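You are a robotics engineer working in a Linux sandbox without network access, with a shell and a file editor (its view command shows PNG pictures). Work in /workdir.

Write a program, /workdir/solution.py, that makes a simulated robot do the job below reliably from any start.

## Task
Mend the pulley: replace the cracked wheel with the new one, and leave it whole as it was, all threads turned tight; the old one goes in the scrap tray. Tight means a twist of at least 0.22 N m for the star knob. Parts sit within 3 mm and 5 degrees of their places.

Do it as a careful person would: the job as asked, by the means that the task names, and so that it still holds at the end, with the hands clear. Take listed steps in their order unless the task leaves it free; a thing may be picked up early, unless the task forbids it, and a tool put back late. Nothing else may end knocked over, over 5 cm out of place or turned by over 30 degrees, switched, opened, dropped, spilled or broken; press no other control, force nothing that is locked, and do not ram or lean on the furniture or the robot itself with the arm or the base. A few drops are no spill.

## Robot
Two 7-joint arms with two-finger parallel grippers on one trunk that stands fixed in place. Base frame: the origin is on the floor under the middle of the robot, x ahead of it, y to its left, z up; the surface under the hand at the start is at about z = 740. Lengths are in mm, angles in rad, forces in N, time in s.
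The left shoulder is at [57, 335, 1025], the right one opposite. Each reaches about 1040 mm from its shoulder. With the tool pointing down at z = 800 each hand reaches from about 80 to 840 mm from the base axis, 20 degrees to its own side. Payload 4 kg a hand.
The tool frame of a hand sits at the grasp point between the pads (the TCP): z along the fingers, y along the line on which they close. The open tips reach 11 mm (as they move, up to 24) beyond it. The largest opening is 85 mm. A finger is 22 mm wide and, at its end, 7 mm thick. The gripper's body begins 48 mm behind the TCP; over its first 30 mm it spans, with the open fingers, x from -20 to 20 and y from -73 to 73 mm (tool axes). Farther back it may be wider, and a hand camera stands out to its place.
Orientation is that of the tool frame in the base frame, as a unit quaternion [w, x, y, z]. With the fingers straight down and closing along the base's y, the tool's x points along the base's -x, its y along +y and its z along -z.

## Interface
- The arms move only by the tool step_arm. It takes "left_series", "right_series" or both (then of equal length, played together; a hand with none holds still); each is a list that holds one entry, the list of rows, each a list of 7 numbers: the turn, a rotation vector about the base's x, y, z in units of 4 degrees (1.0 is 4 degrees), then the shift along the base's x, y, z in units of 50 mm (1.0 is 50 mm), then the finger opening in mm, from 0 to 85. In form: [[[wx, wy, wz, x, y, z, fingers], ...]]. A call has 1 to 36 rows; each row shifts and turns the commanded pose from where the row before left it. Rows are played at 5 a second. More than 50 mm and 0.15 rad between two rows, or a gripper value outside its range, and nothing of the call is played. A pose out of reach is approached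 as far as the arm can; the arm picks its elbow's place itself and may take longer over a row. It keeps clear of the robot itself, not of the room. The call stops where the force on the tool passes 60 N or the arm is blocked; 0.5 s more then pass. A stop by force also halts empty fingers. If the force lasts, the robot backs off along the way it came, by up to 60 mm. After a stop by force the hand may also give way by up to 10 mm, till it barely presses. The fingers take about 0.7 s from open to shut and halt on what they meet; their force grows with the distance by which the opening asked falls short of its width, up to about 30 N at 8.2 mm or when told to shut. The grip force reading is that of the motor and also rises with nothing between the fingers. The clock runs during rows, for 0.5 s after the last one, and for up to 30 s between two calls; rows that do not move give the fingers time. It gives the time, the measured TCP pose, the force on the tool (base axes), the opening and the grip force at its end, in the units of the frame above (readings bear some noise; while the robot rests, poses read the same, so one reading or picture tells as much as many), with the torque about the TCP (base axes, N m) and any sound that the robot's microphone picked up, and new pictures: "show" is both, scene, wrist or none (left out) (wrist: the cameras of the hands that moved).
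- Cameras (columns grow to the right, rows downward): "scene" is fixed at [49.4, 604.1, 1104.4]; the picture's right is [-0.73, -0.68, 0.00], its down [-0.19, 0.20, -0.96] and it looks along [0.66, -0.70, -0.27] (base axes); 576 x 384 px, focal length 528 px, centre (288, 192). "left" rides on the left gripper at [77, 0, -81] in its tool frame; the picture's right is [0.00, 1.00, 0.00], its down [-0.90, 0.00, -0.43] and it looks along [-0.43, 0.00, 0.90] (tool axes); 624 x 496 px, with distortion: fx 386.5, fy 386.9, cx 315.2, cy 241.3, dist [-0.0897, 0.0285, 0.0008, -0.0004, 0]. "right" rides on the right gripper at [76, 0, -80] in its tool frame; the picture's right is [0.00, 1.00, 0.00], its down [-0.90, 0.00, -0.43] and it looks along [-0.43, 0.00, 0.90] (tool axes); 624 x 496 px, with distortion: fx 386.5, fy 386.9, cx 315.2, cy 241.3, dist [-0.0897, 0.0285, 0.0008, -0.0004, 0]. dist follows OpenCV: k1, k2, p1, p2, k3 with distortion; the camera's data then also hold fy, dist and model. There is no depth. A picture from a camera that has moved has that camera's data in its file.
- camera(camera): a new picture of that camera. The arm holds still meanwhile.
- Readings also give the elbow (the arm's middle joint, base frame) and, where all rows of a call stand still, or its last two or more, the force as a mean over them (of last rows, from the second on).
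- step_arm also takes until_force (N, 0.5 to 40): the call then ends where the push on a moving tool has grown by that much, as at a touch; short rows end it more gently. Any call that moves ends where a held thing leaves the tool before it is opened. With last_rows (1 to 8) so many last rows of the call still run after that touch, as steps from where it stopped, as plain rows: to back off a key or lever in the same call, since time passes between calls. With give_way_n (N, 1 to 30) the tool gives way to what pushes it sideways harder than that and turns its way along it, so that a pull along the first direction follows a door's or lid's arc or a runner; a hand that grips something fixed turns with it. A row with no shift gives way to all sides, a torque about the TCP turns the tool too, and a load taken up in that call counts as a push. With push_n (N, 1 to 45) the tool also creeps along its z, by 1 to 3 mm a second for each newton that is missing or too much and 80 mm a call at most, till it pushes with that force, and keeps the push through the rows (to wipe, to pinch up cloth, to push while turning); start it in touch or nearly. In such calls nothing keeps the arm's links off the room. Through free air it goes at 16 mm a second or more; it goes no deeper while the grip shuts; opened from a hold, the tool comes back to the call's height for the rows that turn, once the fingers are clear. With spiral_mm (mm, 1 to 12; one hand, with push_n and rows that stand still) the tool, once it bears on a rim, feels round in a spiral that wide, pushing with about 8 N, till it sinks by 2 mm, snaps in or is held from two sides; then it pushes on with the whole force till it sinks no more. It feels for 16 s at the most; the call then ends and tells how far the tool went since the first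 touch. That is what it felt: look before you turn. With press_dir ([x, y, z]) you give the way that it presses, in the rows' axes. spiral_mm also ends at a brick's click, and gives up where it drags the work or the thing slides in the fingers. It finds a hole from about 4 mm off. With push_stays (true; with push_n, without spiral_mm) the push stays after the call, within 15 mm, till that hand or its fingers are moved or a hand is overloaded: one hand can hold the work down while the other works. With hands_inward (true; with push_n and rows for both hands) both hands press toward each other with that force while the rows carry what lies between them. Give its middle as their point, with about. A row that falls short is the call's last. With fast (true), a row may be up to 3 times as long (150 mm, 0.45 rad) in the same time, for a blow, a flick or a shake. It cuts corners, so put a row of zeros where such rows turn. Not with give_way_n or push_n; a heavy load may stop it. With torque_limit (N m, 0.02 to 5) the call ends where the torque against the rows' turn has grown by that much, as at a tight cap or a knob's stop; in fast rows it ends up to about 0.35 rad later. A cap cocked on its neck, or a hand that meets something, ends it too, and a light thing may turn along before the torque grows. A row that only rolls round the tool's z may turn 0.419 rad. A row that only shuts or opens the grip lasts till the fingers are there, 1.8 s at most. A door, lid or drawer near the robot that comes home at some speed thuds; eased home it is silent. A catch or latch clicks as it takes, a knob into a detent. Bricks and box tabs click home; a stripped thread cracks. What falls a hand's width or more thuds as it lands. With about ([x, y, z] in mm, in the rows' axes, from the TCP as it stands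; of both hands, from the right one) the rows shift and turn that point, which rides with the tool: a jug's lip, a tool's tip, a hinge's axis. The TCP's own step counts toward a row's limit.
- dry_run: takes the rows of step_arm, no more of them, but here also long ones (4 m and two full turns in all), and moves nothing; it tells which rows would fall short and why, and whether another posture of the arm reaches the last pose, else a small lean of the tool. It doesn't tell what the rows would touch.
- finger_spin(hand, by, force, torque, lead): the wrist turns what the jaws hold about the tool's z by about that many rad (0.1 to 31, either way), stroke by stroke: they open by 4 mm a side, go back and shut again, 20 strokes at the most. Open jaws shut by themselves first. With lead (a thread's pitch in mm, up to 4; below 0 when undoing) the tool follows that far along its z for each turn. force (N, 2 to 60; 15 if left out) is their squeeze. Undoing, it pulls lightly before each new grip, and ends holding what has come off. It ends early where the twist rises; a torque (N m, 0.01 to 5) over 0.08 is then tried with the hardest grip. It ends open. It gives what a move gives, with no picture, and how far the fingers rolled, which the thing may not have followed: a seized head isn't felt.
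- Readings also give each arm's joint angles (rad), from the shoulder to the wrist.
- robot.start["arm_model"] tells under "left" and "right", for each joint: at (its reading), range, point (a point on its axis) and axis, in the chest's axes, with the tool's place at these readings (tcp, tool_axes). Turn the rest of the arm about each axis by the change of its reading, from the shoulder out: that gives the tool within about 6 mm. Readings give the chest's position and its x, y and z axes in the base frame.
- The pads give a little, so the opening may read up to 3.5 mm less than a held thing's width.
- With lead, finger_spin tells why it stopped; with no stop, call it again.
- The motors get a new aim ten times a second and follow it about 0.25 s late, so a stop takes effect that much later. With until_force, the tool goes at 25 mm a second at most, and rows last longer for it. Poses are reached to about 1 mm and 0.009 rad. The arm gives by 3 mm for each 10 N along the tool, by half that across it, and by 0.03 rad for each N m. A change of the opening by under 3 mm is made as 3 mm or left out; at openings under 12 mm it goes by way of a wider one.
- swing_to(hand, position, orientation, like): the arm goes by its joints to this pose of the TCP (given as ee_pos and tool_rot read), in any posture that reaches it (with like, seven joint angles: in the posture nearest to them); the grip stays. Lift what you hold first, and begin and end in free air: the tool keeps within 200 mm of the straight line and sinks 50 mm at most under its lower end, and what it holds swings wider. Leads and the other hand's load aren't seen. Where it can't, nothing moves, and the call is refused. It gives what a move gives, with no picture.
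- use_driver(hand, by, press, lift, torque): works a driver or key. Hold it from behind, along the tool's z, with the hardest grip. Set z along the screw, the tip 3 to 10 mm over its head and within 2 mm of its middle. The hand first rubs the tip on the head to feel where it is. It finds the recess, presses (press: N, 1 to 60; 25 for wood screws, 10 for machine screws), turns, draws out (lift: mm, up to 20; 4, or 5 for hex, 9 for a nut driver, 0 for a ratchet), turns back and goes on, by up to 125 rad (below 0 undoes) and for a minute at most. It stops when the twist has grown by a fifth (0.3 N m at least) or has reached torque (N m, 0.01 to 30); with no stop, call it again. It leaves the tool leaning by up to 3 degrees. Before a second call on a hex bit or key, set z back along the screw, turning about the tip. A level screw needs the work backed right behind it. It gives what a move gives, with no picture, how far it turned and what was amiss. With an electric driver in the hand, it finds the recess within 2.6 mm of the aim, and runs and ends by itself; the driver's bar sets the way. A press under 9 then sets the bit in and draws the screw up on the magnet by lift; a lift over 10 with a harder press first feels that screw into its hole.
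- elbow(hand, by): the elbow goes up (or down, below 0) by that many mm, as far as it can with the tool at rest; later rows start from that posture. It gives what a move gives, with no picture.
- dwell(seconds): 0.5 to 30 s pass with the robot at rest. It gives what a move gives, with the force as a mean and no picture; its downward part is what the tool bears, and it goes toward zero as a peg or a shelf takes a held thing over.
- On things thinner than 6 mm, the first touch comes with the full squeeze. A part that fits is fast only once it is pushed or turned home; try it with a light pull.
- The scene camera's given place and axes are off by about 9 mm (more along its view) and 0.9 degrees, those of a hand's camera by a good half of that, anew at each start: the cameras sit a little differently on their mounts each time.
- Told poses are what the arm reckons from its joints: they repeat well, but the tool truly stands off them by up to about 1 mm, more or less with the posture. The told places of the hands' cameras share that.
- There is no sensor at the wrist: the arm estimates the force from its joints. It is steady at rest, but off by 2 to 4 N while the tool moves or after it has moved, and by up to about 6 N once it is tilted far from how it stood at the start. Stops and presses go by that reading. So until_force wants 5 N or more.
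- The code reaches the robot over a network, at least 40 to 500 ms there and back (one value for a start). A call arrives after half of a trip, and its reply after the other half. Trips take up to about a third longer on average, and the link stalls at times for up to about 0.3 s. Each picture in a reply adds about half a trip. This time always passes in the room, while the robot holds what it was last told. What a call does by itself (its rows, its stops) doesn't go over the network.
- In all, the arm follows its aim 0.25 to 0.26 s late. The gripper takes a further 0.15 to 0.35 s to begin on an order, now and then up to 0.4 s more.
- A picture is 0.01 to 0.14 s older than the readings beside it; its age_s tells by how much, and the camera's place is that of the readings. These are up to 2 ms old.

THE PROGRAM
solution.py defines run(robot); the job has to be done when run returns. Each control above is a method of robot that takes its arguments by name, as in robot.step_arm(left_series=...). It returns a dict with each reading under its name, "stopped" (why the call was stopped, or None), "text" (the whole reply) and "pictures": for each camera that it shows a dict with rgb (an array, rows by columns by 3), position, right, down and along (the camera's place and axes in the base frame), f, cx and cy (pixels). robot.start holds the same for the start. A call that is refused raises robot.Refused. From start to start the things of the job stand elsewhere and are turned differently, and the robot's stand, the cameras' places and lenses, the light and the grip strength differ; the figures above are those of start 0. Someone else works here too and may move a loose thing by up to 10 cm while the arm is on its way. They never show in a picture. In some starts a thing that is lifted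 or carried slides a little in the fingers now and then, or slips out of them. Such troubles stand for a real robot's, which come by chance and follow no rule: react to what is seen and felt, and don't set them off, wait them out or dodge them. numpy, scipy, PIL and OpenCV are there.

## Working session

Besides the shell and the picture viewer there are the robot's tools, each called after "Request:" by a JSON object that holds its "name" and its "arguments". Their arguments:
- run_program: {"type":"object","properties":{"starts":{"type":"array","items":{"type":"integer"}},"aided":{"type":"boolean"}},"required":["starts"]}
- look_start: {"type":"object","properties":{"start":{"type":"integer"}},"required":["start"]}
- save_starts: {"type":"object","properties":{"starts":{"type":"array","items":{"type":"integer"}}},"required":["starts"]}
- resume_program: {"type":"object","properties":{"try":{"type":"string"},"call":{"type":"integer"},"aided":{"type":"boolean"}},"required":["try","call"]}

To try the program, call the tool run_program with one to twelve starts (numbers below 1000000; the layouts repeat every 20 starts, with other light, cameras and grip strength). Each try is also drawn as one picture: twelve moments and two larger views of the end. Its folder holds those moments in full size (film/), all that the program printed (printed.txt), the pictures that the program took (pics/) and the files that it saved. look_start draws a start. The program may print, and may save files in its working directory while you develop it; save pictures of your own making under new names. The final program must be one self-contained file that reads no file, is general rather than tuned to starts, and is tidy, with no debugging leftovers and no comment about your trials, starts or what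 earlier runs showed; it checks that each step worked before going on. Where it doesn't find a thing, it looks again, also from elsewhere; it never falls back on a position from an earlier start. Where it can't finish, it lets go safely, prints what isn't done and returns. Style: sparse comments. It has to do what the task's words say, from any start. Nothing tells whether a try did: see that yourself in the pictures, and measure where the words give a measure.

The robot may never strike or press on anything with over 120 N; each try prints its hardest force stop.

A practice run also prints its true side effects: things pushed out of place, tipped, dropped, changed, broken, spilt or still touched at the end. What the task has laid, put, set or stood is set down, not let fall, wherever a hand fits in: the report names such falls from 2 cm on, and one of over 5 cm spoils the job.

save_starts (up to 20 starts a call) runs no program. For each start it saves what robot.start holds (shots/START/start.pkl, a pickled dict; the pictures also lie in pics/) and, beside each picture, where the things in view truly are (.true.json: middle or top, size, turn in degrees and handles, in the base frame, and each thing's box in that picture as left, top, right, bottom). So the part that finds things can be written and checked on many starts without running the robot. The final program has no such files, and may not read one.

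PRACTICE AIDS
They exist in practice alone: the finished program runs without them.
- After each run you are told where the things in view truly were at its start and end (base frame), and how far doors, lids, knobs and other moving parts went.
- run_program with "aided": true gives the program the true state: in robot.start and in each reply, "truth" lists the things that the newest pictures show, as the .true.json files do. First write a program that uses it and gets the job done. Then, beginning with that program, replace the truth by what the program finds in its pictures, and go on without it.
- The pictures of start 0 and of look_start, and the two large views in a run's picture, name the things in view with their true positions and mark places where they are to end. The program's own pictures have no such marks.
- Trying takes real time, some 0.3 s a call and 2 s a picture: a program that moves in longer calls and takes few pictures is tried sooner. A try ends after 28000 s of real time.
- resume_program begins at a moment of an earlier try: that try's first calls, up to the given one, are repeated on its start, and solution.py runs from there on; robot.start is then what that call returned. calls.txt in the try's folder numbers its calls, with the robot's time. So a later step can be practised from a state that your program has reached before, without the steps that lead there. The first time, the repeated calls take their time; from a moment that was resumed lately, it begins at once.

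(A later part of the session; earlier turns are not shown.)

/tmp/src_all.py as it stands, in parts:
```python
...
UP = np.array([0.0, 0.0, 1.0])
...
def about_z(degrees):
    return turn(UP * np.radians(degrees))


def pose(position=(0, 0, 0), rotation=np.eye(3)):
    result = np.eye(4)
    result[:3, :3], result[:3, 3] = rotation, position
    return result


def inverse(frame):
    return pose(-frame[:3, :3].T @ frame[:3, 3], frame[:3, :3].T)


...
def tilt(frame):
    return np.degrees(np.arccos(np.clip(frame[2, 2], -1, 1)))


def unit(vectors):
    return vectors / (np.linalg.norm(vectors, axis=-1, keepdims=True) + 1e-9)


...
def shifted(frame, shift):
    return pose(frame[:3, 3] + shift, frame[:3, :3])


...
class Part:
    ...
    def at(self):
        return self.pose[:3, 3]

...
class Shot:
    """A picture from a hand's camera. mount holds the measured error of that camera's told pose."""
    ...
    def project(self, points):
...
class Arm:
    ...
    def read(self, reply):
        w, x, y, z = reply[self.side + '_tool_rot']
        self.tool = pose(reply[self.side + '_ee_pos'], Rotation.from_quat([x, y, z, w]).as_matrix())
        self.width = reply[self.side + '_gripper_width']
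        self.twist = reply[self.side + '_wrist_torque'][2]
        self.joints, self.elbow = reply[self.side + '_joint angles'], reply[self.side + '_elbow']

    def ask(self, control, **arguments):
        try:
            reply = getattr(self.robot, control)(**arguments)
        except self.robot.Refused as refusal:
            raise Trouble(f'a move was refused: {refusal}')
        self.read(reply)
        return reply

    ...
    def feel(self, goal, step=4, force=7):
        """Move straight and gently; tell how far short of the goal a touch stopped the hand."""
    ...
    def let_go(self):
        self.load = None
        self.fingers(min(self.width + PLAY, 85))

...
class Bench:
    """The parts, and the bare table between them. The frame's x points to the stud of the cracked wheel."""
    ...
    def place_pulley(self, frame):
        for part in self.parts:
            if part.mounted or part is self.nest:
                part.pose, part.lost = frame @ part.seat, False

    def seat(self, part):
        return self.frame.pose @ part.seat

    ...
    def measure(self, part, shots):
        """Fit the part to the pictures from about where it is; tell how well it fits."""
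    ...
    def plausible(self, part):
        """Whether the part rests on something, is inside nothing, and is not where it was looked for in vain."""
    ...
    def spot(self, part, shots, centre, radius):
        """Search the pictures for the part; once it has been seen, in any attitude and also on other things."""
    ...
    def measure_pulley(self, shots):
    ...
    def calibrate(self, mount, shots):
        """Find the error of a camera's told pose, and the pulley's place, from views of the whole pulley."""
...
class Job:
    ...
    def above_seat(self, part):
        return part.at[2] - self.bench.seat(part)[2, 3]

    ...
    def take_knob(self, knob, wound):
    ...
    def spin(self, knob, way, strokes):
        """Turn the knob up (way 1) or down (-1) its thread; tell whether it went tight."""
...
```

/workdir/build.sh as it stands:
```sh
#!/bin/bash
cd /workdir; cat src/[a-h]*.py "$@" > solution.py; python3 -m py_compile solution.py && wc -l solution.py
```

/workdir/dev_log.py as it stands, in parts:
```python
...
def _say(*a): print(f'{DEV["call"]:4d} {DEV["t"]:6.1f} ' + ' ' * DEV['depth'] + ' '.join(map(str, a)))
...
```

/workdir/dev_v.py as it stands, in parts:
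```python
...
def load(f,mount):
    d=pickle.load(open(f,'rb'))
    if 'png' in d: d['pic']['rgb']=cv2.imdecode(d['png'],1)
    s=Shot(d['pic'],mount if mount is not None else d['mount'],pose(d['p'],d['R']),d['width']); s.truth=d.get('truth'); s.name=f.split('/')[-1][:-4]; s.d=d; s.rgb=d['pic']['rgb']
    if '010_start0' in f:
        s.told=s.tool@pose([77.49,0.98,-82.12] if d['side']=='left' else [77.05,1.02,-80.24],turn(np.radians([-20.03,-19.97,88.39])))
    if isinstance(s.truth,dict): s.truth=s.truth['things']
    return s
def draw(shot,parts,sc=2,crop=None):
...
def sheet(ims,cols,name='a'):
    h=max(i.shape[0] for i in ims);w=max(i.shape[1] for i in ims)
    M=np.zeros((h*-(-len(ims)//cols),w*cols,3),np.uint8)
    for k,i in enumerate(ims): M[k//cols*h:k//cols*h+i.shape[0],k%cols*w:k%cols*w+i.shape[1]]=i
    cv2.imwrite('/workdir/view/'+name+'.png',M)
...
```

View /workdir/runs/025_start336/film.png

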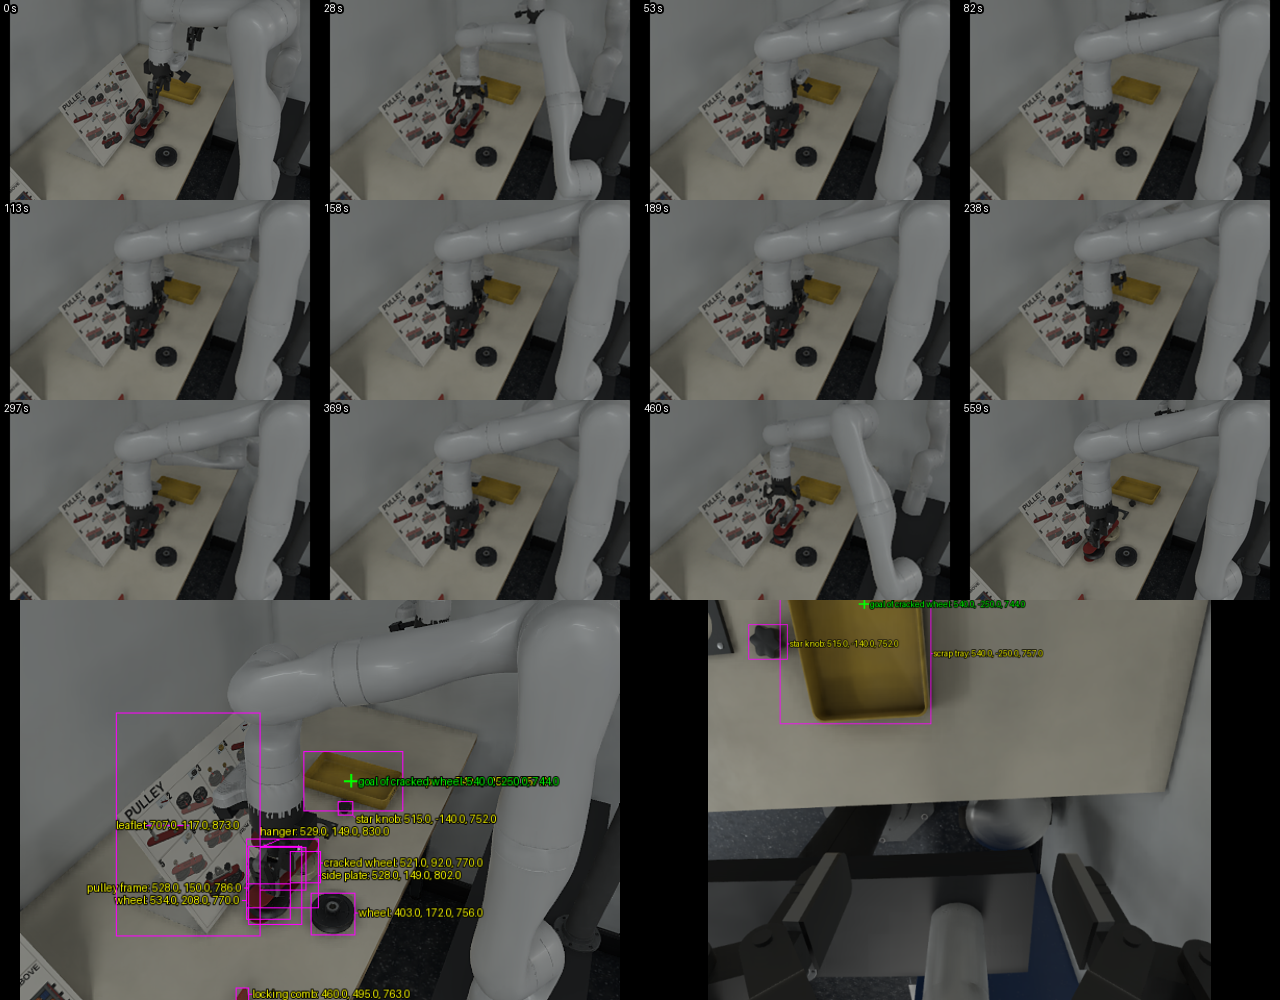

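```bash
cd /workdir && cp -r runs/025_start336/pics /workdir/pics336; ls pics336 | grep png | tr '\n' ' ' | sed 's/.png//g'; echo; cat pics336/$(ls pics336 | grep json | tail -1) | tr -d ' \n'; echo; grep camera runs/025_start336/calls.txt | awk '{printf "%s@%d ",$1,$2}'
```

```text
000_left 000_right 000_scene 005_left 009_left 013_left 016_left 020_left 024_left 027_left 031_left 038_right 042_right 046_right 049_right 053_right 056_right 060_right 064_right 067_right 093_right 096_right 101_right 104_right 122_right 125_right 129_right 132_right 141_right 150_right 153_right 156_right 159_right 182_right 185_right 189_right 193_right 197_right 200_right 203_right 206_right 211_left 214_left 226_left 229_left 232_left 235_left 238_left 242_left 252_left 255_left 259_left 262_left 265_left 268_left 272_left 275_left 279_left 282_left 285_left 288_left 
{"position":[540.6,178.3,968.3],"right":[0.9968,0.0797,-0.0012],"down":[0.0725,-0.9001,0.4297],"along":[0.0332,-0.4284,-0.9029],"f":386.5,"cx":315.2,"cy":241.3,"fy":386.9,"dist":[-0.0897,0.0285,0.0008,-0.0004,0],"model":"radial","age_s":0.077}
4@9 7@14 10@19 13@24 16@28 19@35 22@38 25@42 30@55 33@59 36@64 39@69 42@75 45@79 48@82 51@93 54@95 72@166 75@169 79@180 82@182 96@232 99@235 102@239 105@241 113@255 121@265 124@268 127@276 130@279 148@352 151@355 155@366 158@368 162@372 165@377 168@382 171@386 175@398 178@401 189@418 192@422 195@427 198@431 201@435 204@437 214@452 217@457 220@461 223@466 226@469 229@472 233@476 236@481 239@485 242@490 245@493 248@496 
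```

```bash
cd /workdir && cat > dev_336.py <<'E'
exec(open('dev_v.py').read())
import json
M={'left':np.zeros(6),'right':np.zeros(6)}
CT=pose([76.5,0,-80.5],np.column_stack([[0,1,0],unit(np.array([-.9,0,-.43])),unit(np.array([-.43,0,.9]))]))
def pic(n):
    f=glob.glob(f'pics336/{n:03d}_*.png')[0]; d=json.load(open(f[:-3]+'json')); d['rgb']=cv2.imread(f)[...,::-1].copy()
    told=pose(d['position'],np.column_stack([d[k] for k in ('right','down','along')]))
    s=Shot(d,M[f[:-4].split('_')[1]],told@inverse(CT),85); s.rgb=d['rgb']; s.name=str(n); return s
b=Bench(); b.place_pulley(pose((545,40,740),about_z(-90)))
b.calibrate(M['left'],[pic(n) for n in (9,13,16,20)]); b.calibrate(M['right'],[pic(n) for n in (38,42,46,49)])
def show(k): e=inverse(b.seat(k))@k.pose; return '%s t%.1f'%(e[:3,3].round(1),tilt(e))
if __name__=='__main__':
  print(M); ims=[]
  for k,ns in [(0,(64,67)),(0,(93,96)),(0,(101,104)),(0,(122,125)),(1,(156,159)),(1,(182,185)),(1,(189,193)),(1,(211,214)),(1,(238,242)),(1,(265,268)),(1,(285,288))]:
    k=b.knobs[k]; shots=[pic(n) for n in ns]
    if ns[0]==156: b.knobs[0].lost=True; b.knobs[0].mounted=False
    if ns[0] in (93,182): k.pose=shifted(k.pose,UP*6)
    if ns[0]==122: k.pose=shifted(k.pose,UP*3)
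    k.mounted=False; f0=b.measure_pulley(shots); f=b.measure(k,shots); k.mounted=b.plausible(k)
    print(ns,'%.2f'%f0,b.frame.at.round(1),'%.2f'%f,show(k),k.at.round(1))
    if ns[0] in (182,189,265):
        for s in shots: u=s.project(k.middle); ims.append(draw(s,[k],2,(max(u[0]-75,0),max(u[1]-75,0),u[0]+75,u[1]+75)))
  sheet(ims,3)
E
python3 dev_336.py
```

```text
{'left': array([-3.29,  2.57,  0.45, -0.41,  0.46,  0.21]), 'right': array([ 2.92, -0.67, -9.99,  0.06,  0.31,  0.1 ])}
(64, 67) 0.67 [545.4  40.  740.4] 0.58 [ 0.3 -0.3 -0.2] t0.0 [544.8 -18.2 807.2]
(93, 96) 0.71 [545.3  40.  740.2] 0.59 [-0.  -0.2  6.5] t0.0 [544.7 -17.9 813.7]
(101, 104) 0.71 [545.2  39.5 740.1] 0.58 [ 0.4 -0.3  7. ] t0.0 [544.5 -18.9 814.1]
(122, 125) 0.69 [545.1  39.9 739.9] 0.56 [0.3 0.1 8.2] t0.0 [545.1 -18.4 815. ]
(156, 159) 0.76 [544.3  39.4 740.3] 0.62 [ 0.2 -0.2 -0.2] t0.0 [544.3  97.2 807.1]
(182, 185) 0.68 [544.3  40.1 740. ] 0.55 [-0.1 -0.3  7.2] t0.0 [543.9  98.2 814.1]
(189, 193) 0.64 [544.3  39.5 740.3] 0.64 [-2.3  1.1  5.9] t7.4 [545.2  99.8 813.2]
(211, 214) 0.82 [544.4  38.8 740.1] 0.69 [ 0.  -0.1  6.7] t0.0 [544.1  96.8 813.9]
(238, 242) 0.57 [545.5  42.5 742.1] 0.62 [ 1.1 -1.5 10.6] t0.0 [545.6  99.5 819.6]
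(265, 268) 0.64 [545.4  45.4 743.9] 0.59 [ 2.5 -1.3  8.3] t0.0 [545.7 101.  819.2]
(285, 288) 0.55 [545.4  44.6 742.1] 0.59 [ 1.5 -1.1  9.8] t0.0 [545.8 101.2 818.9]
```

View /workdir/view/a.png

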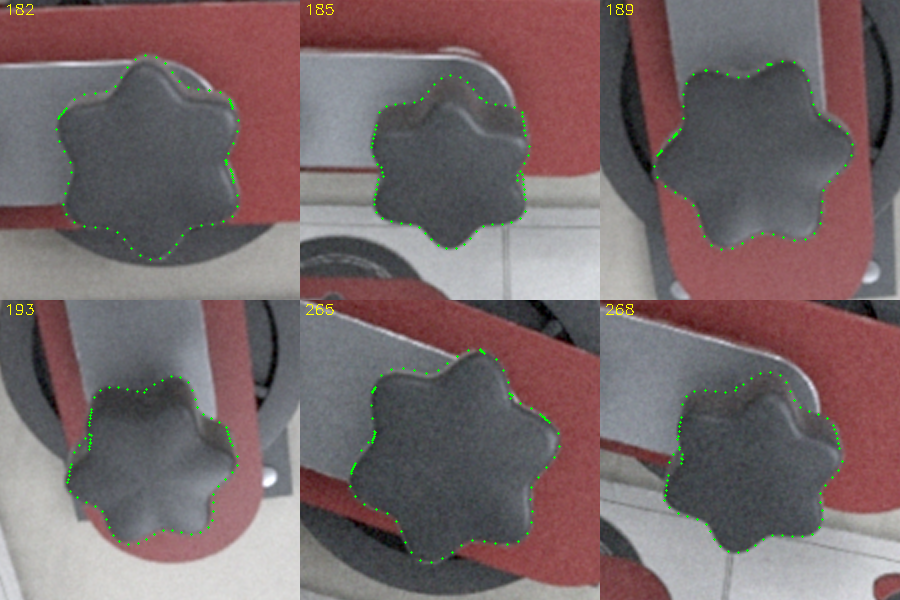

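```bash
cd /workdir && python3 - <<'E'
import re,glob,collections,numpy as np
n=collections.Counter(); bad=[]; errs=collections.defaultdict(list)
for d in sorted(glob.glob('runs/0[12]*/log.txt')):
    if d[5:8]<'016': continue
    inspot=False
    for l in open(d):
        if ' spot(' in l: inspot=True
        if 'spot =' in l: inspot=False
        m=re.search(r' measure\(<(.*?)[AB]?>.* = (\S+) \[\S+ \S+ (\S+) h\S+ t(\S+)\] TRUE .* t(\d+) err \[(.*)\]',l)
        if m and not inspot and int(m[5])<=1 and float(m[2])>.475:
            e=np.array(m[6].split(),float)
            if np.linalg.norm(e)>10: continue
            n[m[1]]+=1; errs[m[1]].append(e)
            if float(m[4])>0: bad.append((m[1],m[3],m[4]))
print(n,bad)
for k,e in errs.items(): e=np.array(e); print(k,'xy max %.1f z %.1f..%.1f sd %.2f'%(np.hypot(e[:,0],e[:,1]).max(),e[:,2].min(),e[:,2].max(),e[:,2].std()))
E
cat > dev_pull.py <<'E'

def _pull(self, knob, wound, rise):
    arm = self.take_knob(knob, wound); start = arm.aim; f = lambda: arm.ask('dwell', seconds=0.5)[arm.side + '_wrist_force'][2]
    f0 = f(); z0 = arm.tool[2, 3] - start[2, 3]
    arm.feel(shifted(start, UP * rise), force=14); f1 = f()
    _say('PULL', arm.side, 'h%.1f rise %d before %.1f %.1f lag %.1f f %.1f' % (self.above_seat(knob), rise, z0, f0, start[2, 3] + rise - arm.tool[2, 3], f1))
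    arm.feel(start); arm.let_go()
    return True
def _steps2(self):
    yield 'find', self.look_around
    for knob in self.bench.knobs:
        for strokes in (4, 2, 4):
            yield 'spin', lambda k, s: self.spin(k, 1, s) or True, knob, strokes
            for wound in (-100, 100): yield 'pull', _pull, self, knob, wound, 5
Job.steps = _steps2
E
./build.sh dev_log.py dev_pull.py
```

```text
Counter({'star knob': 988, 'hanger': 198, 'spacer': 169, 'side plate': 92, 'thrust ring': 78, 'cracked wheel': 63, 'new wheel': 39, 'scrap tray': 35}) [('star knob', '814.9', '7.1')]
star knob xy max 2.5 z -2.2..1.6 sd 0.47
hanger xy max 2.2 z -2.3..0.9 sd 0.71
spacer xy max 1.9 z -0.7..1.7 sd 0.49
side plate xy max 2.0 z -1.1..0.6 sd 0.36
thrust ring xy max 1.5 z -0.6..1.7 sd 0.51
cracked wheel xy max 1.5 z -0.6..0.5 sd 0.21
scrap tray xy max 3.8 z -4.0..0.2 sd 1.79
new wheel xy max 1.9 z -0.3..0.5 sd 0.21
1741 solution.py
```

Request:
{"name": "run_program", "arguments": {"starts": [336,101,115,109], "aided": true}}

```text
start 336: the program ran to its end; ended at 1116 s after 612 calls; force stops 0; side effects: none; picture: runs/026_start336/film.png
truly, at the start (base frame, mm): side plate middle [545.0, 40.0, 796.0], turned -90.0 degrees; hanger middle [545.0, 40.0, 824.0], turned -90.0 degrees; wheel middle [545.0, 98.0, 764.0], turned -90.0 degrees; spacer middle [545.0, 98.0, 798.0], turned -90.0 degrees; wheel middle [403.0, 172.0, 756.0], turned 77.0 degrees; spacer middle [545.0, -18.0, 798.0], turned -90.0 degrees; star knob middle [545.0, 98.0, 819.0], turned -90.0 degrees; star knob middle [545.0, -18.0, 819.0], turned -90.0 degrees; cracked wheel middle [545.0, -18.0, 764.0], turned -90.0 degrees; scrap tray top [540.0, -250.0, 744.0], turned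 -90.0 degrees; pulley frame middle [545.0, 40.0, 780.0], turned -90.0 degrees; leaflet middle [707.0, 117.0, 873.0], turned -89.0 degrees; scrap tray middle [540.0, -250.0, 757.0], turned -90.0 degrees; locking comb middle [460.0, 495.0, 763.0], turned 0.0 degrees
truly, at the end (base frame, mm): side plate middle [545.0, 41.0, 796.0], turned -90.0 degrees; hanger middle [545.0, 41.0, 824.0], turned -90.0 degrees; wheel middle [545.0, 99.0, 764.0], turned -90.0 degrees; spacer middle [545.0, 99.0, 798.0], turned -90.0 degrees; wheel middle [403.0, 172.0, 756.0], turned 77.0 degrees; star knob middle [545.0, 99.0, 828.0], turned -172.0 degrees; star knob middle [545.0, -17.0, 828.0], turned -170.0 degrees; cracked wheel middle [545.0, -17.0, 764.0], turned -90.0 degrees; scrap tray top [540.0, -250.0, 744.0], turned -90.0 degrees; locking comb middle [460.0, 495.0, 763.0], turned 0.0 degrees; scrap tray middle [540.0, -250.0, 757.0], turned -90.0 degrees; leaflet middle [707.0, 117.0, 873.0], turned -89.0 degrees; pulley frame middle [545.0, 41.0, 780.0], turned -90.0 degrees
ob is off its stud.
Trying again: the star knob is off its stud.
Trying again: the star knob is off its stud.
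Trying again: the star knob is off its stud.
Trying again: the star knob is off its stud.

start 101: the program ran to its end; ended at 702 s after 333 calls; force stops 0; side effects: none; picture: runs/026_start101/film.png
truly, at the start (base frame, mm): side plate middle [695.0, 140.0, 796.0], turned -90.0 degrees; hanger middle [695.0, 140.0, 824.0], turned -90.0 degrees; wheel middle [695.0, 198.0, 764.0], turned -90.0 degrees; spacer middle [695.0, 198.0, 798.0], turned -90.0 degrees; wheel middle [755.0, 422.0, 756.0], turned 42.0 degrees; star knob middle [695.0, 198.0, 819.0], turned -90.0 degrees; star knob middle [695.0, 82.0, 819.0], turned -90.0 degrees; cracked wheel middle [695.0, 82.0, 764.0], turned -90.0 degrees; scrap tray top [690.0, -150.0, 744.0], turned -90.0 degrees; scrap tray middle [690.0, -150.0, 757.0], turned -90.0 degrees; pulley frame middle [695.0, 140.0, 780.0], turned -90.0 degrees; locking comb middle [610.0, 595.0, 763.0], turned 0.0 degrees
truly, at the end (base frame, mm): side plate middle [694.0, 141.0, 796.0], turned -90.0 degrees; hanger middle [694.0, 141.0, 824.0], turned -90.0 degrees; wheel middle [694.0, 199.0, 764.0], turned -90.0 degrees; wheel middle [755.0, 422.0, 756.0], turned 42.0 degrees; star knob middle [694.0, 199.0, 828.0], turned -169.0 degrees; star knob middle [694.0, 83.0, 828.0], turned -166.0 degrees; cracked wheel middle [695.0, 83.0, 764.0], turned -90.0 degrees; scrap tray top [690.0, -150.0, 744.0], turned -90.0 degrees; locking comb middle [610.0, 595.0, 763.0], turned 0.0 degrees

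start 115: the program ran to its end; ended at 1389 s after 635 calls; force stops 0; side effects: none; picture: runs/026_start115/film.png
truly, at the start (base frame, mm): side plate middle [695.0, -10.0, 796.0], turned -90.0 degrees; hanger middle [695.0, -10.0, 824.0], turned -90.0 degrees; wheel middle [695.0, 48.0, 764.0], turned -90.0 degrees; spacer middle [695.0, 48.0, 798.0], turned -90.0 degrees; wheel middle [758.0, 176.0, 756.0], turned 172.0 degrees; star knob middle [695.0, 48.0, 819.0], turned -90.0 degrees; star knob middle [695.0, -68.0, 819.0], turned -90.0 degrees; cracked wheel middle [695.0, -68.0, 764.0], turned -90.0 degrees; scrap tray top [690.0, -300.0, 744.0], turned -90.0 degrees; scrap tray middle [690.0, -300.0, 757.0], turned -90.0 degrees; pulley frame middle [695.0, -10.0, 780.0], turned -90.0 degrees
truly, at the end (base frame, mm): side plate middle [695.0, -9.0, 796.0], turned -90.0 degrees; hanger middle [695.0, -9.0, 824.0], turned -90.0 degrees; wheel middle [695.0, 49.0, 764.0], turned -90.0 degrees; wheel middle [758.0, 176.0, 756.0], turned 172.0 degrees; star knob middle [695.0, 49.0, 826.0], turned 150.0 degrees; star knob middle [695.0, -67.0, 828.0], turned -170.0 degrees; cracked wheel middle [695.0, -67.0, 764.0], turned -90.0 degrees; locking comb middle [610.0, 445.0, 763.0], turned 0.0 degrees; scrap tray middle [690.0, -300.0, 757.0], turned -90.0 degrees
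in: the star knob is off its stud.
Trying again: the star knob is off its stud.
Trying again: the star knob is off its stud.
Stopped: too many attempts failed. Not done: pull; pull; spin; pull; pull.

start 109: the program ran to its end; ended at 688 s after 322 calls; force stops 0; side effects: none; picture: runs/026_start109/film.png
truly, at the start (base frame, mm): side plate middle [595.0, 40.0, 796.0], turned -90.0 degrees; hanger middle [595.0, 40.0, 824.0], turned -90.0 degrees; wheel middle [595.0, 98.0, 764.0], turned -90.0 degrees; spacer middle [595.0, 98.0, 798.0], turned -90.0 degrees; wheel middle [671.0, 305.0, 756.0], turned -81.0 degrees; spacer middle [595.0, -18.0, 798.0], turned -90.0 degrees; star knob middle [595.0, 98.0, 819.0], turned -90.0 degrees; star knob middle [595.0, -18.0, 819.0], turned -90.0 degrees; cracked wheel middle [595.0, -18.0, 764.0], turned -90.0 degrees; scrap tray top [590.0, -250.0, 744.0], turned -90.0 degrees; scrap tray middle [590.0, -250.0, 757.0], turned -90.0 degrees; pulley frame middle [595.0, 40.0, 780.0], turned -90.0 degrees; locking comb middle [510.0, 495.0, 763.0], turned 0.0 degrees
truly, at the end (base frame, mm): side plate middle [596.0, 40.0, 796.0], turned -90.0 degrees; hanger middle [596.0, 40.0, 824.0], turned -90.0 degrees; wheel middle [596.0, 99.0, 764.0], turned -90.0 degrees; wheel middle [671.0, 305.0, 756.0], turned -81.0 degrees; star knob middle [596.0, 98.0, 828.0], turned -168.0 degrees; star knob middle [596.0, -18.0, 828.0], turned -176.0 degrees; cracked wheel middle [595.0, -18.0, 764.0], turned -90.0 degrees; scrap tray top [590.0, -250.0, 744.0], turned -90.0 degrees; locking comb middle [510.0, 495.0, 763.0], turned 0.0 degrees; scrap tray middle [590.0, -250.0, 757.0],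 turned -90.0 degrees
```

```bash
cd /workdir && cp solution_025.py solution.py; for r in runs/026_*; do echo $r; grep PULL $r/log.txt | awk '{printf "%s%s:%s/%s ",substr($4,1,1),$5,$12,$14}'; echo; grep measure_pulley $r/log.txt | tail -1 | cut -c40-160; done
```

```text
runs/026_start101
lh4.7:3.6/-10.4 lh4.6:3.7/-10.8 lh5.2:4.3/-10.3 lh6.6:4.5/-12.3 lh9.6:1.0/-2.2 lh8.5:0.2/-1.3 lh4.8:4.5/-11.0 lh5.3:5.0/-12.3 lh6.5:3.0/-11.0 lh7.3:4.9/-13.8 lh7.9:0.1/-2.2 lh9.5:-0.2/-1.3 
 0.79 [694.2 141.4 740.2 h-90.2 t0.0] TRUE [695.0, 141.0, 780.0] h-90.0 t0 err [-0.8  0.4 -0.3]
runs/026_start109
rh4.3:5.0/-5.5 rh4.6:3.3/-9.4 rh7.3:5.3/-6.6 rh7.2:4.2/-5.5 rh9.3:0.0/-0.8 rh9.2:0.0/0.5 lh3.8:5.0/-9.5 lh5.2:3.4/-10.1 lh6.9:4.2/-12.2 lh7.2:4.4/-12.6 lh8.8:0.2/-0.9 lh9.4:0.2/-0.6 
 0.76 [595.1 40.4 740.3 h-90.4 t0.0] TRUE [595.0, 41.0, 780.0] h-90.0 t0 err [ 0.1 -0.6 -0.2]
runs/026_start115
rh5.0:4.1/-7.4 rh4.8:4.3/-9.3 rh6.5:3.6/-11.1 rh7.1:3.8/-9.0 rh9.1:0.8/0.2 rh9.2:-0.1/-0.1 lh3.6:4.3/-2.6 lh4.6:3.5/-10.2 
 = 0.64 [693.8 -8.7 740.8 h-90.6 t0.0] TRUE [695.0, -9.0, 780.0] h-90.0 t0 err [-1.2  0.3  0.3]
runs/026_start336
rh5.3:5.1/-7.8 rh4.3:5.0/-8.0 rh6.5:4.2/-10.5 rh6.7:4.4/-10.9 rh9.2:0.4/-2.2 rh9.2:0.3/-1.0 rh4.4:4.9/-8.1 rh4.9:4.7/-7.0 rh5.9:3.9/-9.3 rh6.5:4.3/-9.0 rh9.6:0.0/-0.7 rh9.1:-0.1/-1.5 
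 = 0.71 [544.7 41.4 739.8 h-90.3 t0.0] TRUE [545.0, 41.0, 780.0] h-90.0 t0 err [-0.3  0.4 -0.7]
```

```bash
cd /workdir; ls; wc -l src/*; cat src/e_bench.py
```

```text
__pycache__
build.sh
dev_336.py
dev_cal.py
dev_cam.py
dev_crop.py
dev_dims.py
dev_dims2.py
dev_drop.py
dev_drop2.py
dev_drops.py
dev_elbow.py
dev_l.py
dev_log.py
dev_m.py
dev_mock.py
dev_mont.py
dev_moves.py
dev_pull.py
dev_recheck.py
dev_replay.py
dev_short.py
dev_short2.py
dev_spot.py
dev_stat.py
dev_sub.py
dev_sup.py
dev_tq.py
dev_truth.py
dev_v.py
exp.py
lib0.py
pics
pics336
runs
shots
solution.py
solution_020.py
solution_025.py
src
src_012
src_014
src_019
src_020
start0
t1.py
t2.py
view
  270 src/a_geom.py
  181 src/b_see.py
   80 src/c_find.py
  203 src/d_arm.py
  272 src/e_bench.py
  150 src/f_plan.py
  474 src/g_job.py
 1630 total
# ---------------------------------------------------------------- what lies where

STUD_TOP = TABLE + 79
THREAD = 9.0
SEEN = 0.38
LEANS = {'knob': (0, 180, 47, 90), 'hanger': (0, 106, 15, 130, 150, 40, 75), 'spacer': (0, 90, 25),
         'ring': (0, 90, 25), 'wheel': (0, 20, 40, 65, 180, 160), 'plate': (0, 15, 35, 55), 'tray': (0,)}
LEDGES = (4, 29, 40, 54, 67, 77)
# Where parts wait, before the pulley and toward their own end of it, so that none is carried over another.
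PARKING = {'plate': (105, 0), 'hanger': (178, 0), 'knob': (75, 180), 'spacer': (145, 150), 'ring': (10, 172)}


class Chart:
    """A map of the table."""
    LOW, HIGH = np.array([150, -700]), np.array([1150, 850])

    def __init__(self, cell, value):
        self.cell = cell
        self.values = np.full(((self.HIGH - self.LOW) // cell).astype(int), value, np.float32)

    def cells(self, points):
        cells = np.round((points[..., :2] - self.LOW) / self.cell)
        return np.clip(cells, 0, np.array(self.values.shape) - 1).astype(np.int32)

    def points(self):
        xy = np.moveaxis(np.indices(self.values.shape), 0, -1) * self.cell + self.LOW
        return np.dstack([xy, np.full(self.values.shape, TABLE)])

    def __call__(self, points):
        cells = self.cells(np.asarray(points))
        return self.values[cells[..., 0], cells[..., 1]]


class Bench:
    """The parts, and the bare table between them. The frame's x points to the stud of the cracked wheel."""

    def __init__(self):
        self.nest = Part('nest', 'nest', 'dark')
        self.frame = Part('frame', 'frame', 'red')
        self.old = Part('cracked wheel', 'wheel', 'pale', (STUD, 8))
        self.new = Part('new wheel', 'wheel', 'dark', (STUD, 8))
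        self.sound = Part('sound wheel', 'wheel', 'dark', (-STUD, 8))
        self.rings = [Part('thrust ring', 'ring', 'yellow', (x, 40)) for x in (STUD, -STUD)]
        self.plate = Part('side plate', 'plate', 'red', (0, 50))
        self.spacers = [Part('spacer', 'spacer', 'pale', (x, 54)) for x in (STUD, -STUD)]
        self.hanger = Part('hanger', 'hanger', 'pale', (0, 63))
        self.knobs = [Part('star knob', 'knob', 'dark', (x, 67)) for x in (STUD, -STUD)]
        self.tray = Part('scrap tray', 'tray', 'yellow')
        whole = [self.frame, self.old, self.sound, *self.rings, self.plate, *self.spacers, self.hanger, *self.knobs]
        for part in whole:
            part.mounted = True
        self.parts = whole + [self.nest, self.new, self.tray]
        self.room, self.ground = Chart(5, 100), Chart(5, 0)

    @property
    def scene(self):
        return [part for part in self.parts if not part.lost]

    @property
    def pulley(self):
        return [part for part in self.scene if part.mounted]

    def place_pulley(self, frame):
        for part in self.parts:
            if part.mounted or part is self.nest:
                part.pose, part.lost = frame @ part.seat, False

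    def seat(self, part):
        return self.frame.pose @ part.seat

    def entry(self, part):
        """Where the part comes to rest when it is put on: a knob on top of its thread, anything else in its seat."""
        return shifted(self.seat(part), UP * THREAD * (part.kind == 'knob'))

    def hulls(self, without=None):
        return [(apply(part.pose, slab.hull()), slab.solid)
                for part in self.scene if part is not without for slab in part.slabs]

    def relief(self, margin, without=None, cell=1):
        """The height of whatever is known to stand on the table, grown sideways by the margin."""
        chart = Chart(cell, TABLE)
        for points, solid in sorted(self.hulls(without), key=lambda pair: pair[0][:, 2].max()):
            outline, top = cv2.convexHull(chart.cells(points)[:, ::-1].copy()), points[:, 2].max()
            cv2.polylines(chart.values, [outline], True, top, max(1, round(2 * margin / cell)))
            if solid:
                cv2.fillConvexPoly(chart.values, outline, top)
        return chart

    def clearance(self, shots):
        """How far each place is from anything that is neither bare table nor a thing of the job."""
        points, seen, marked = self.room.points(), False, False
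        for shot in shots:
            colour = cv2.GaussianBlur(shot.colour, (0, 0), 1.2) + 0.02
            green = colour[..., 1]
            rough = cv2.morphologyEx(np.log(green), cv2.MORPH_GRADIENT, np.ones((5, 5))) > 0.13
            odd = rough | (green < 0.55) | (np.abs(colour / green[..., None] - 1).max(-1) > 0.12)
            pixels = shot.project(points)
            inside = sample(shot.window * shot.past([hull for hull, _ in self.hulls()], 8), pixels) > 0.99
            seen, marked = seen | inside, marked | inside & (sample(odd.astype(np.float32), pixels) > 0.5)
        known = self.relief(25, cell=self.room.cell).values > TABLE
        return ndimage.distance_transform_edt(seen & ~marked | known) * self.room.cell

    def map_table(self, shots):
        """Map the free room, and where a stray part could lie: on open table, or close to the things of the job."""
        self.room.values = self.clearance(shots)
        table = ndimage.distance_transform_edt(self.room.values < 25) * self.room.cell < 30
        self.ground.values = ndimage.binary_fill_holes(table | (self.relief(45, cell=self.room.cell).values > TABLE))

    def could_lie(self, part, points):
        """Small grey parts are not looked for on print, which can pass for them."""
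        return self.ground(points) if part.kind in ('knob', 'spacer', 'hanger') else True

    def is_free(self, points, relief):
        return relief(points).max() <= TABLE and self.room(points).min() > 8

    def spots(self, part, attitude):
        """Free places for the part in that attitude, the handiest first."""
        points = self.room.points()
        gap = Chart(self.room.cell, 0)
        gap.values = ndimage.distance_transform_edt(self.relief(0, part, gap.cell).values <= TABLE) * gap.cell
        spine = np.linspace(-1, 1, 7)[:, None] * attitude[:3, 0] * (0 if part.round else part.length - part.width)
        spare = np.min([np.minimum(self.room(points + step) - 8, gap(points + step)) for step in spine], axis=0)
        spare -= part.width
        cost = apart(points, part.berth) + 2 * np.maximum(points[..., 0] - self.frame.at[0], 0)
        cost += np.where(spare < 14, np.inf, 4 * np.maximum(28 - spare, 0))
        for _ in range(12):
            best = np.unravel_index(np.argmin(cost), cost.shape)
            if np.isfinite(cost[best]):
                yield shifted(attitude, points[best] * (1, 1, 0))
            cost[apart(points, points[best]) < 55] = np.inf

    def allot_berths(self):
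        """Choose where each part is to wait, the long ones first."""
        self.old.berth = self.new.berth = self.frame.at + (-40, 220, 0)
        for part in (self.plate, self.hanger, *self.knobs, *self.spacers, self.rings[0]):
            ahead, aside = PARKING[part.kind]
            part.berth = self.frame.at + (-ahead, aside * np.sign(part.at[1] - self.frame.at[1]), 0)
            part.pose = next(self.spots(part, as_it_lies(part)), part.pose)
            part.berth = part.at
        self.place_pulley(self.frame.pose)

    def forbid(self, place):
        self.room.values = np.minimum(self.room.values, apart(self.room.points(), place))

    def measure(self, part, shots):
        """Fit the part to the pictures from about where it is; tell how well it fits."""
        scene, start, tries = self.scene, part.pose, []
        for roll in part.rolls:
            part.pose = start @ pose(rotation=about_z(roll))
            refine([part], shots, scene, (5, 5, 0.3, 0, 0, 5), (14, 9, 6))
            rough = part.pose
            if part is not self.tray:
                refine([part], shots, scene, (3, 3, 3, 5, 5, 5), (6, 4, 3))
                if part.height < 10 and tilt(part.pose) > 90:
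                    part.pose = part.pose @ pose(UP * part.height, turn((np.pi, 0, 0)))
                if tilt(part.pose) > (1.8 if part.length > 40 else 110 / part.length):
                    tries.append((support(part, shots, scene) - 0.08, part.pose))
            for frame in (rough, part.pose):
                if tilt(frame) < 12:
                    part.pose = pose(apply(frame, UP * part.height) - UP * part.height, about_z(heading(frame[:, 0])))
                    refine([part], shots, scene, (3, 3, 2, 0, 0, 3), (7, 5, 3))
                    tries.append((support(part, shots, scene), part.pose))
        part.pose = max(tries, key=first)[1]
        return support(part, shots, scene)

    def plausible(self, part):
        """Whether the part rests on something, is inside nothing, and is not where it was looked for in vain."""
        points, core, others = part.points, apply(part.pose, part.core), [p for p in self.scene if p is not part]
        height = points[:, 2].min() - TABLE
        gaps = [min(other.distance(points).min(), part.distance(other.points).min()) for other in others]
        return (height > -5 and min([height] + gaps) < 5
                and not any((other.distance(core) < -1).mean() > 0.2 for other in others)
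                and not any(np.linalg.norm(part.middle - decoy) < 5 for decoy in part.decoys))

    def guesses(self, part, survey, lean):
        if part.pose is None:
            return survey.candidates(part, attitudes(part, lean), 8, self.scene)
        found = survey.candidates(part, attitudes(part, lean), 16, self.scene, self.could_lie(part, survey.grid))
        below = self.relief(part.length, cell=5)(survey.grid) - TABLE
        for ledge in LEDGES if part is not self.tray and (part.round or not lean) else []:
            found += survey.candidates(part, attitudes(part, lean, TABLE + ledge), 4, self.scene, below > ledge - 3)
        return found + ([] if lean else [part.pose, self.seat(part), self.entry(part)])

    def spot(self, part, shots, centre, radius):
        """Search the pictures for the part; once it has been seen, in any attitude and also on other things."""
        before, part.lost = part.pose, True
        scene, survey = self.scene, Survey(shots, part.tint, centre, radius, max(1.5, radius / 170))
        taken, fine = {shot: outlines(shot, scene) for shot in shots}, [(SEEN - 0.05, before)]

        def evidence():
            in_seat = apart(part.at, self.seat(part)[:, 3]) < 3
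            return support(part, shots, scene, None if in_seat else taken), part.pose

        for lean in [0] if before is None else LEANS[part.kind]:
            part.pose, rough = before, []
            for part.pose in self.guesses(part, survey, lean):
                refine([part], shots, scene, (4, 4, 2, 0, 0, 8), (8, 5))
                rough.append(evidence())
            for _, part.pose in sorted(rough, key=first, reverse=True)[:5]:
                self.measure(part, shots)
                if self.plausible(part) and self.could_lie(part, part.middle):
                    fine.append(evidence())
            if max(fine, key=first)[0] > 0.55:
                break
        part.pose = max(fine, key=first)[1]
        part.lost = part.pose is before
        if not part.lost and not part.round and part.pose[:3, 0] @ self.frame.pose[:3, 0] < 0:
            part.pose = part.pose @ pose(rotation=about_z(180))
        return not part.lost

    def audit(self, shots):
        """Count as lost the loose parts that should show in the pictures and do not; tell whether there are any."""
        known = self.scene
        for part in known:
            if not part.mounted and part is not self.nest:
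                before, others = part.pose, [other for other in self.scene if other is not part]
                views = [shot for shot in shots if np.linalg.norm(shot.camera[:3, 3] - part.at) < 330
                         and shot.shows(apply(before, part.core), others).mean() > 0.7]
                refine([part], views, self.scene, (2, 2, 0, 0, 0, 2), (6, 4, 3))
                part.pose, part.lost = before, bool(views) and support(part, views, self.scene) < 0.25
        return self.scene != known

    def measure_pulley(self, shots):
        firm = [part for part in self.pulley if part.kind != 'knob']
        before = self.frame.pose
        refine(firm, shots, self.scene, (3, 3, 1, 0, 0, 2), (10, 6, 4, 3))
        for part in self.pulley:
            if part not in firm:
                part.pose = self.frame.pose @ inverse(before) @ part.pose
        return max(support(part, shots, self.scene) for part in firm)

    def sight_pulley(self, shot, guesses):
        """How well the whole pulley fits one picture, and its pose there, from guesses at the side plate's pose."""
        tries = [(0, None)]
        for guess in guesses:
            self.place_pulley(guess @ inverse(self.plate.seat))
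            bulk = [self.plate, self.nest, self.old, self.sound, self.hanger]
            refine(bulk, [shot], self.scene, (8, 8, 10, 0.5, 0.5, 3), (16, 11, 7, 4))
            tries.append((np.mean([support(part, [shot], self.scene) for part in bulk[:2]]), self.nest.pose))
        return max(tries, key=first)

    def calibrate(self, mount, shots):
        """Find the error of a camera's told pose, and the pulley's place, from views of the whole pulley."""
        plate, start, sightings = self.plate, self.frame.pose, []
        turns = [resting(plate, 0, heading(start[:, 0]) + spin, plate.at[2] + rise)
                 for spin, rise in product((-3, 0, 3), (-15, 0, 15))]
        spread, mount[:] = np.array([6, 6, 12, 0.7, 0.7, 0.7, 15, 15, 4]), 0
        marks = apply(plate.seat, plate.core / 2)
        for shot in shots:
            fit, frame = self.sight_pulley(shot, Survey([shot], 'red', start[:, 3], 150, 2).candidates(plate, turns, 4))
            if fit > 0:
                sightings.append((shot, fit, shot.project(apply(frame, marks))))

        def arrange(numbers):
            mount[:] = numbers[:6]
            self.place_pulley(start @ nudge((*numbers[6:8], 0, 0, 0, numbers[8])))

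        def misses(numbers):
            arrange(numbers)
            errors = [(shot.project(apply(self.frame.pose, marks)) - seen) * fit ** 3 for shot, fit, seen in sightings]
            return np.r_[numbers / spread, 30 * numbers[3:6], np.ravel(errors)]

        rough = least_squares(misses, np.zeros(9), loss='soft_l1', x_scale=spread).x
        firm = [part for part in self.pulley if part.kind != 'knob']
        adjust(firm, shots, self.scene, lambda numbers: arrange(rough + numbers), spread, (12, 9, 6, 6, 4, 4, 3, 3))
        if min(support(plate, [shot], self.scene) for shot in shots) < SEEN:
            arrange(np.zeros(9))
            return False
        refine([self.nest], shots, self.scene, (1, 1, 0, 0, 0, 1))
        return True
```

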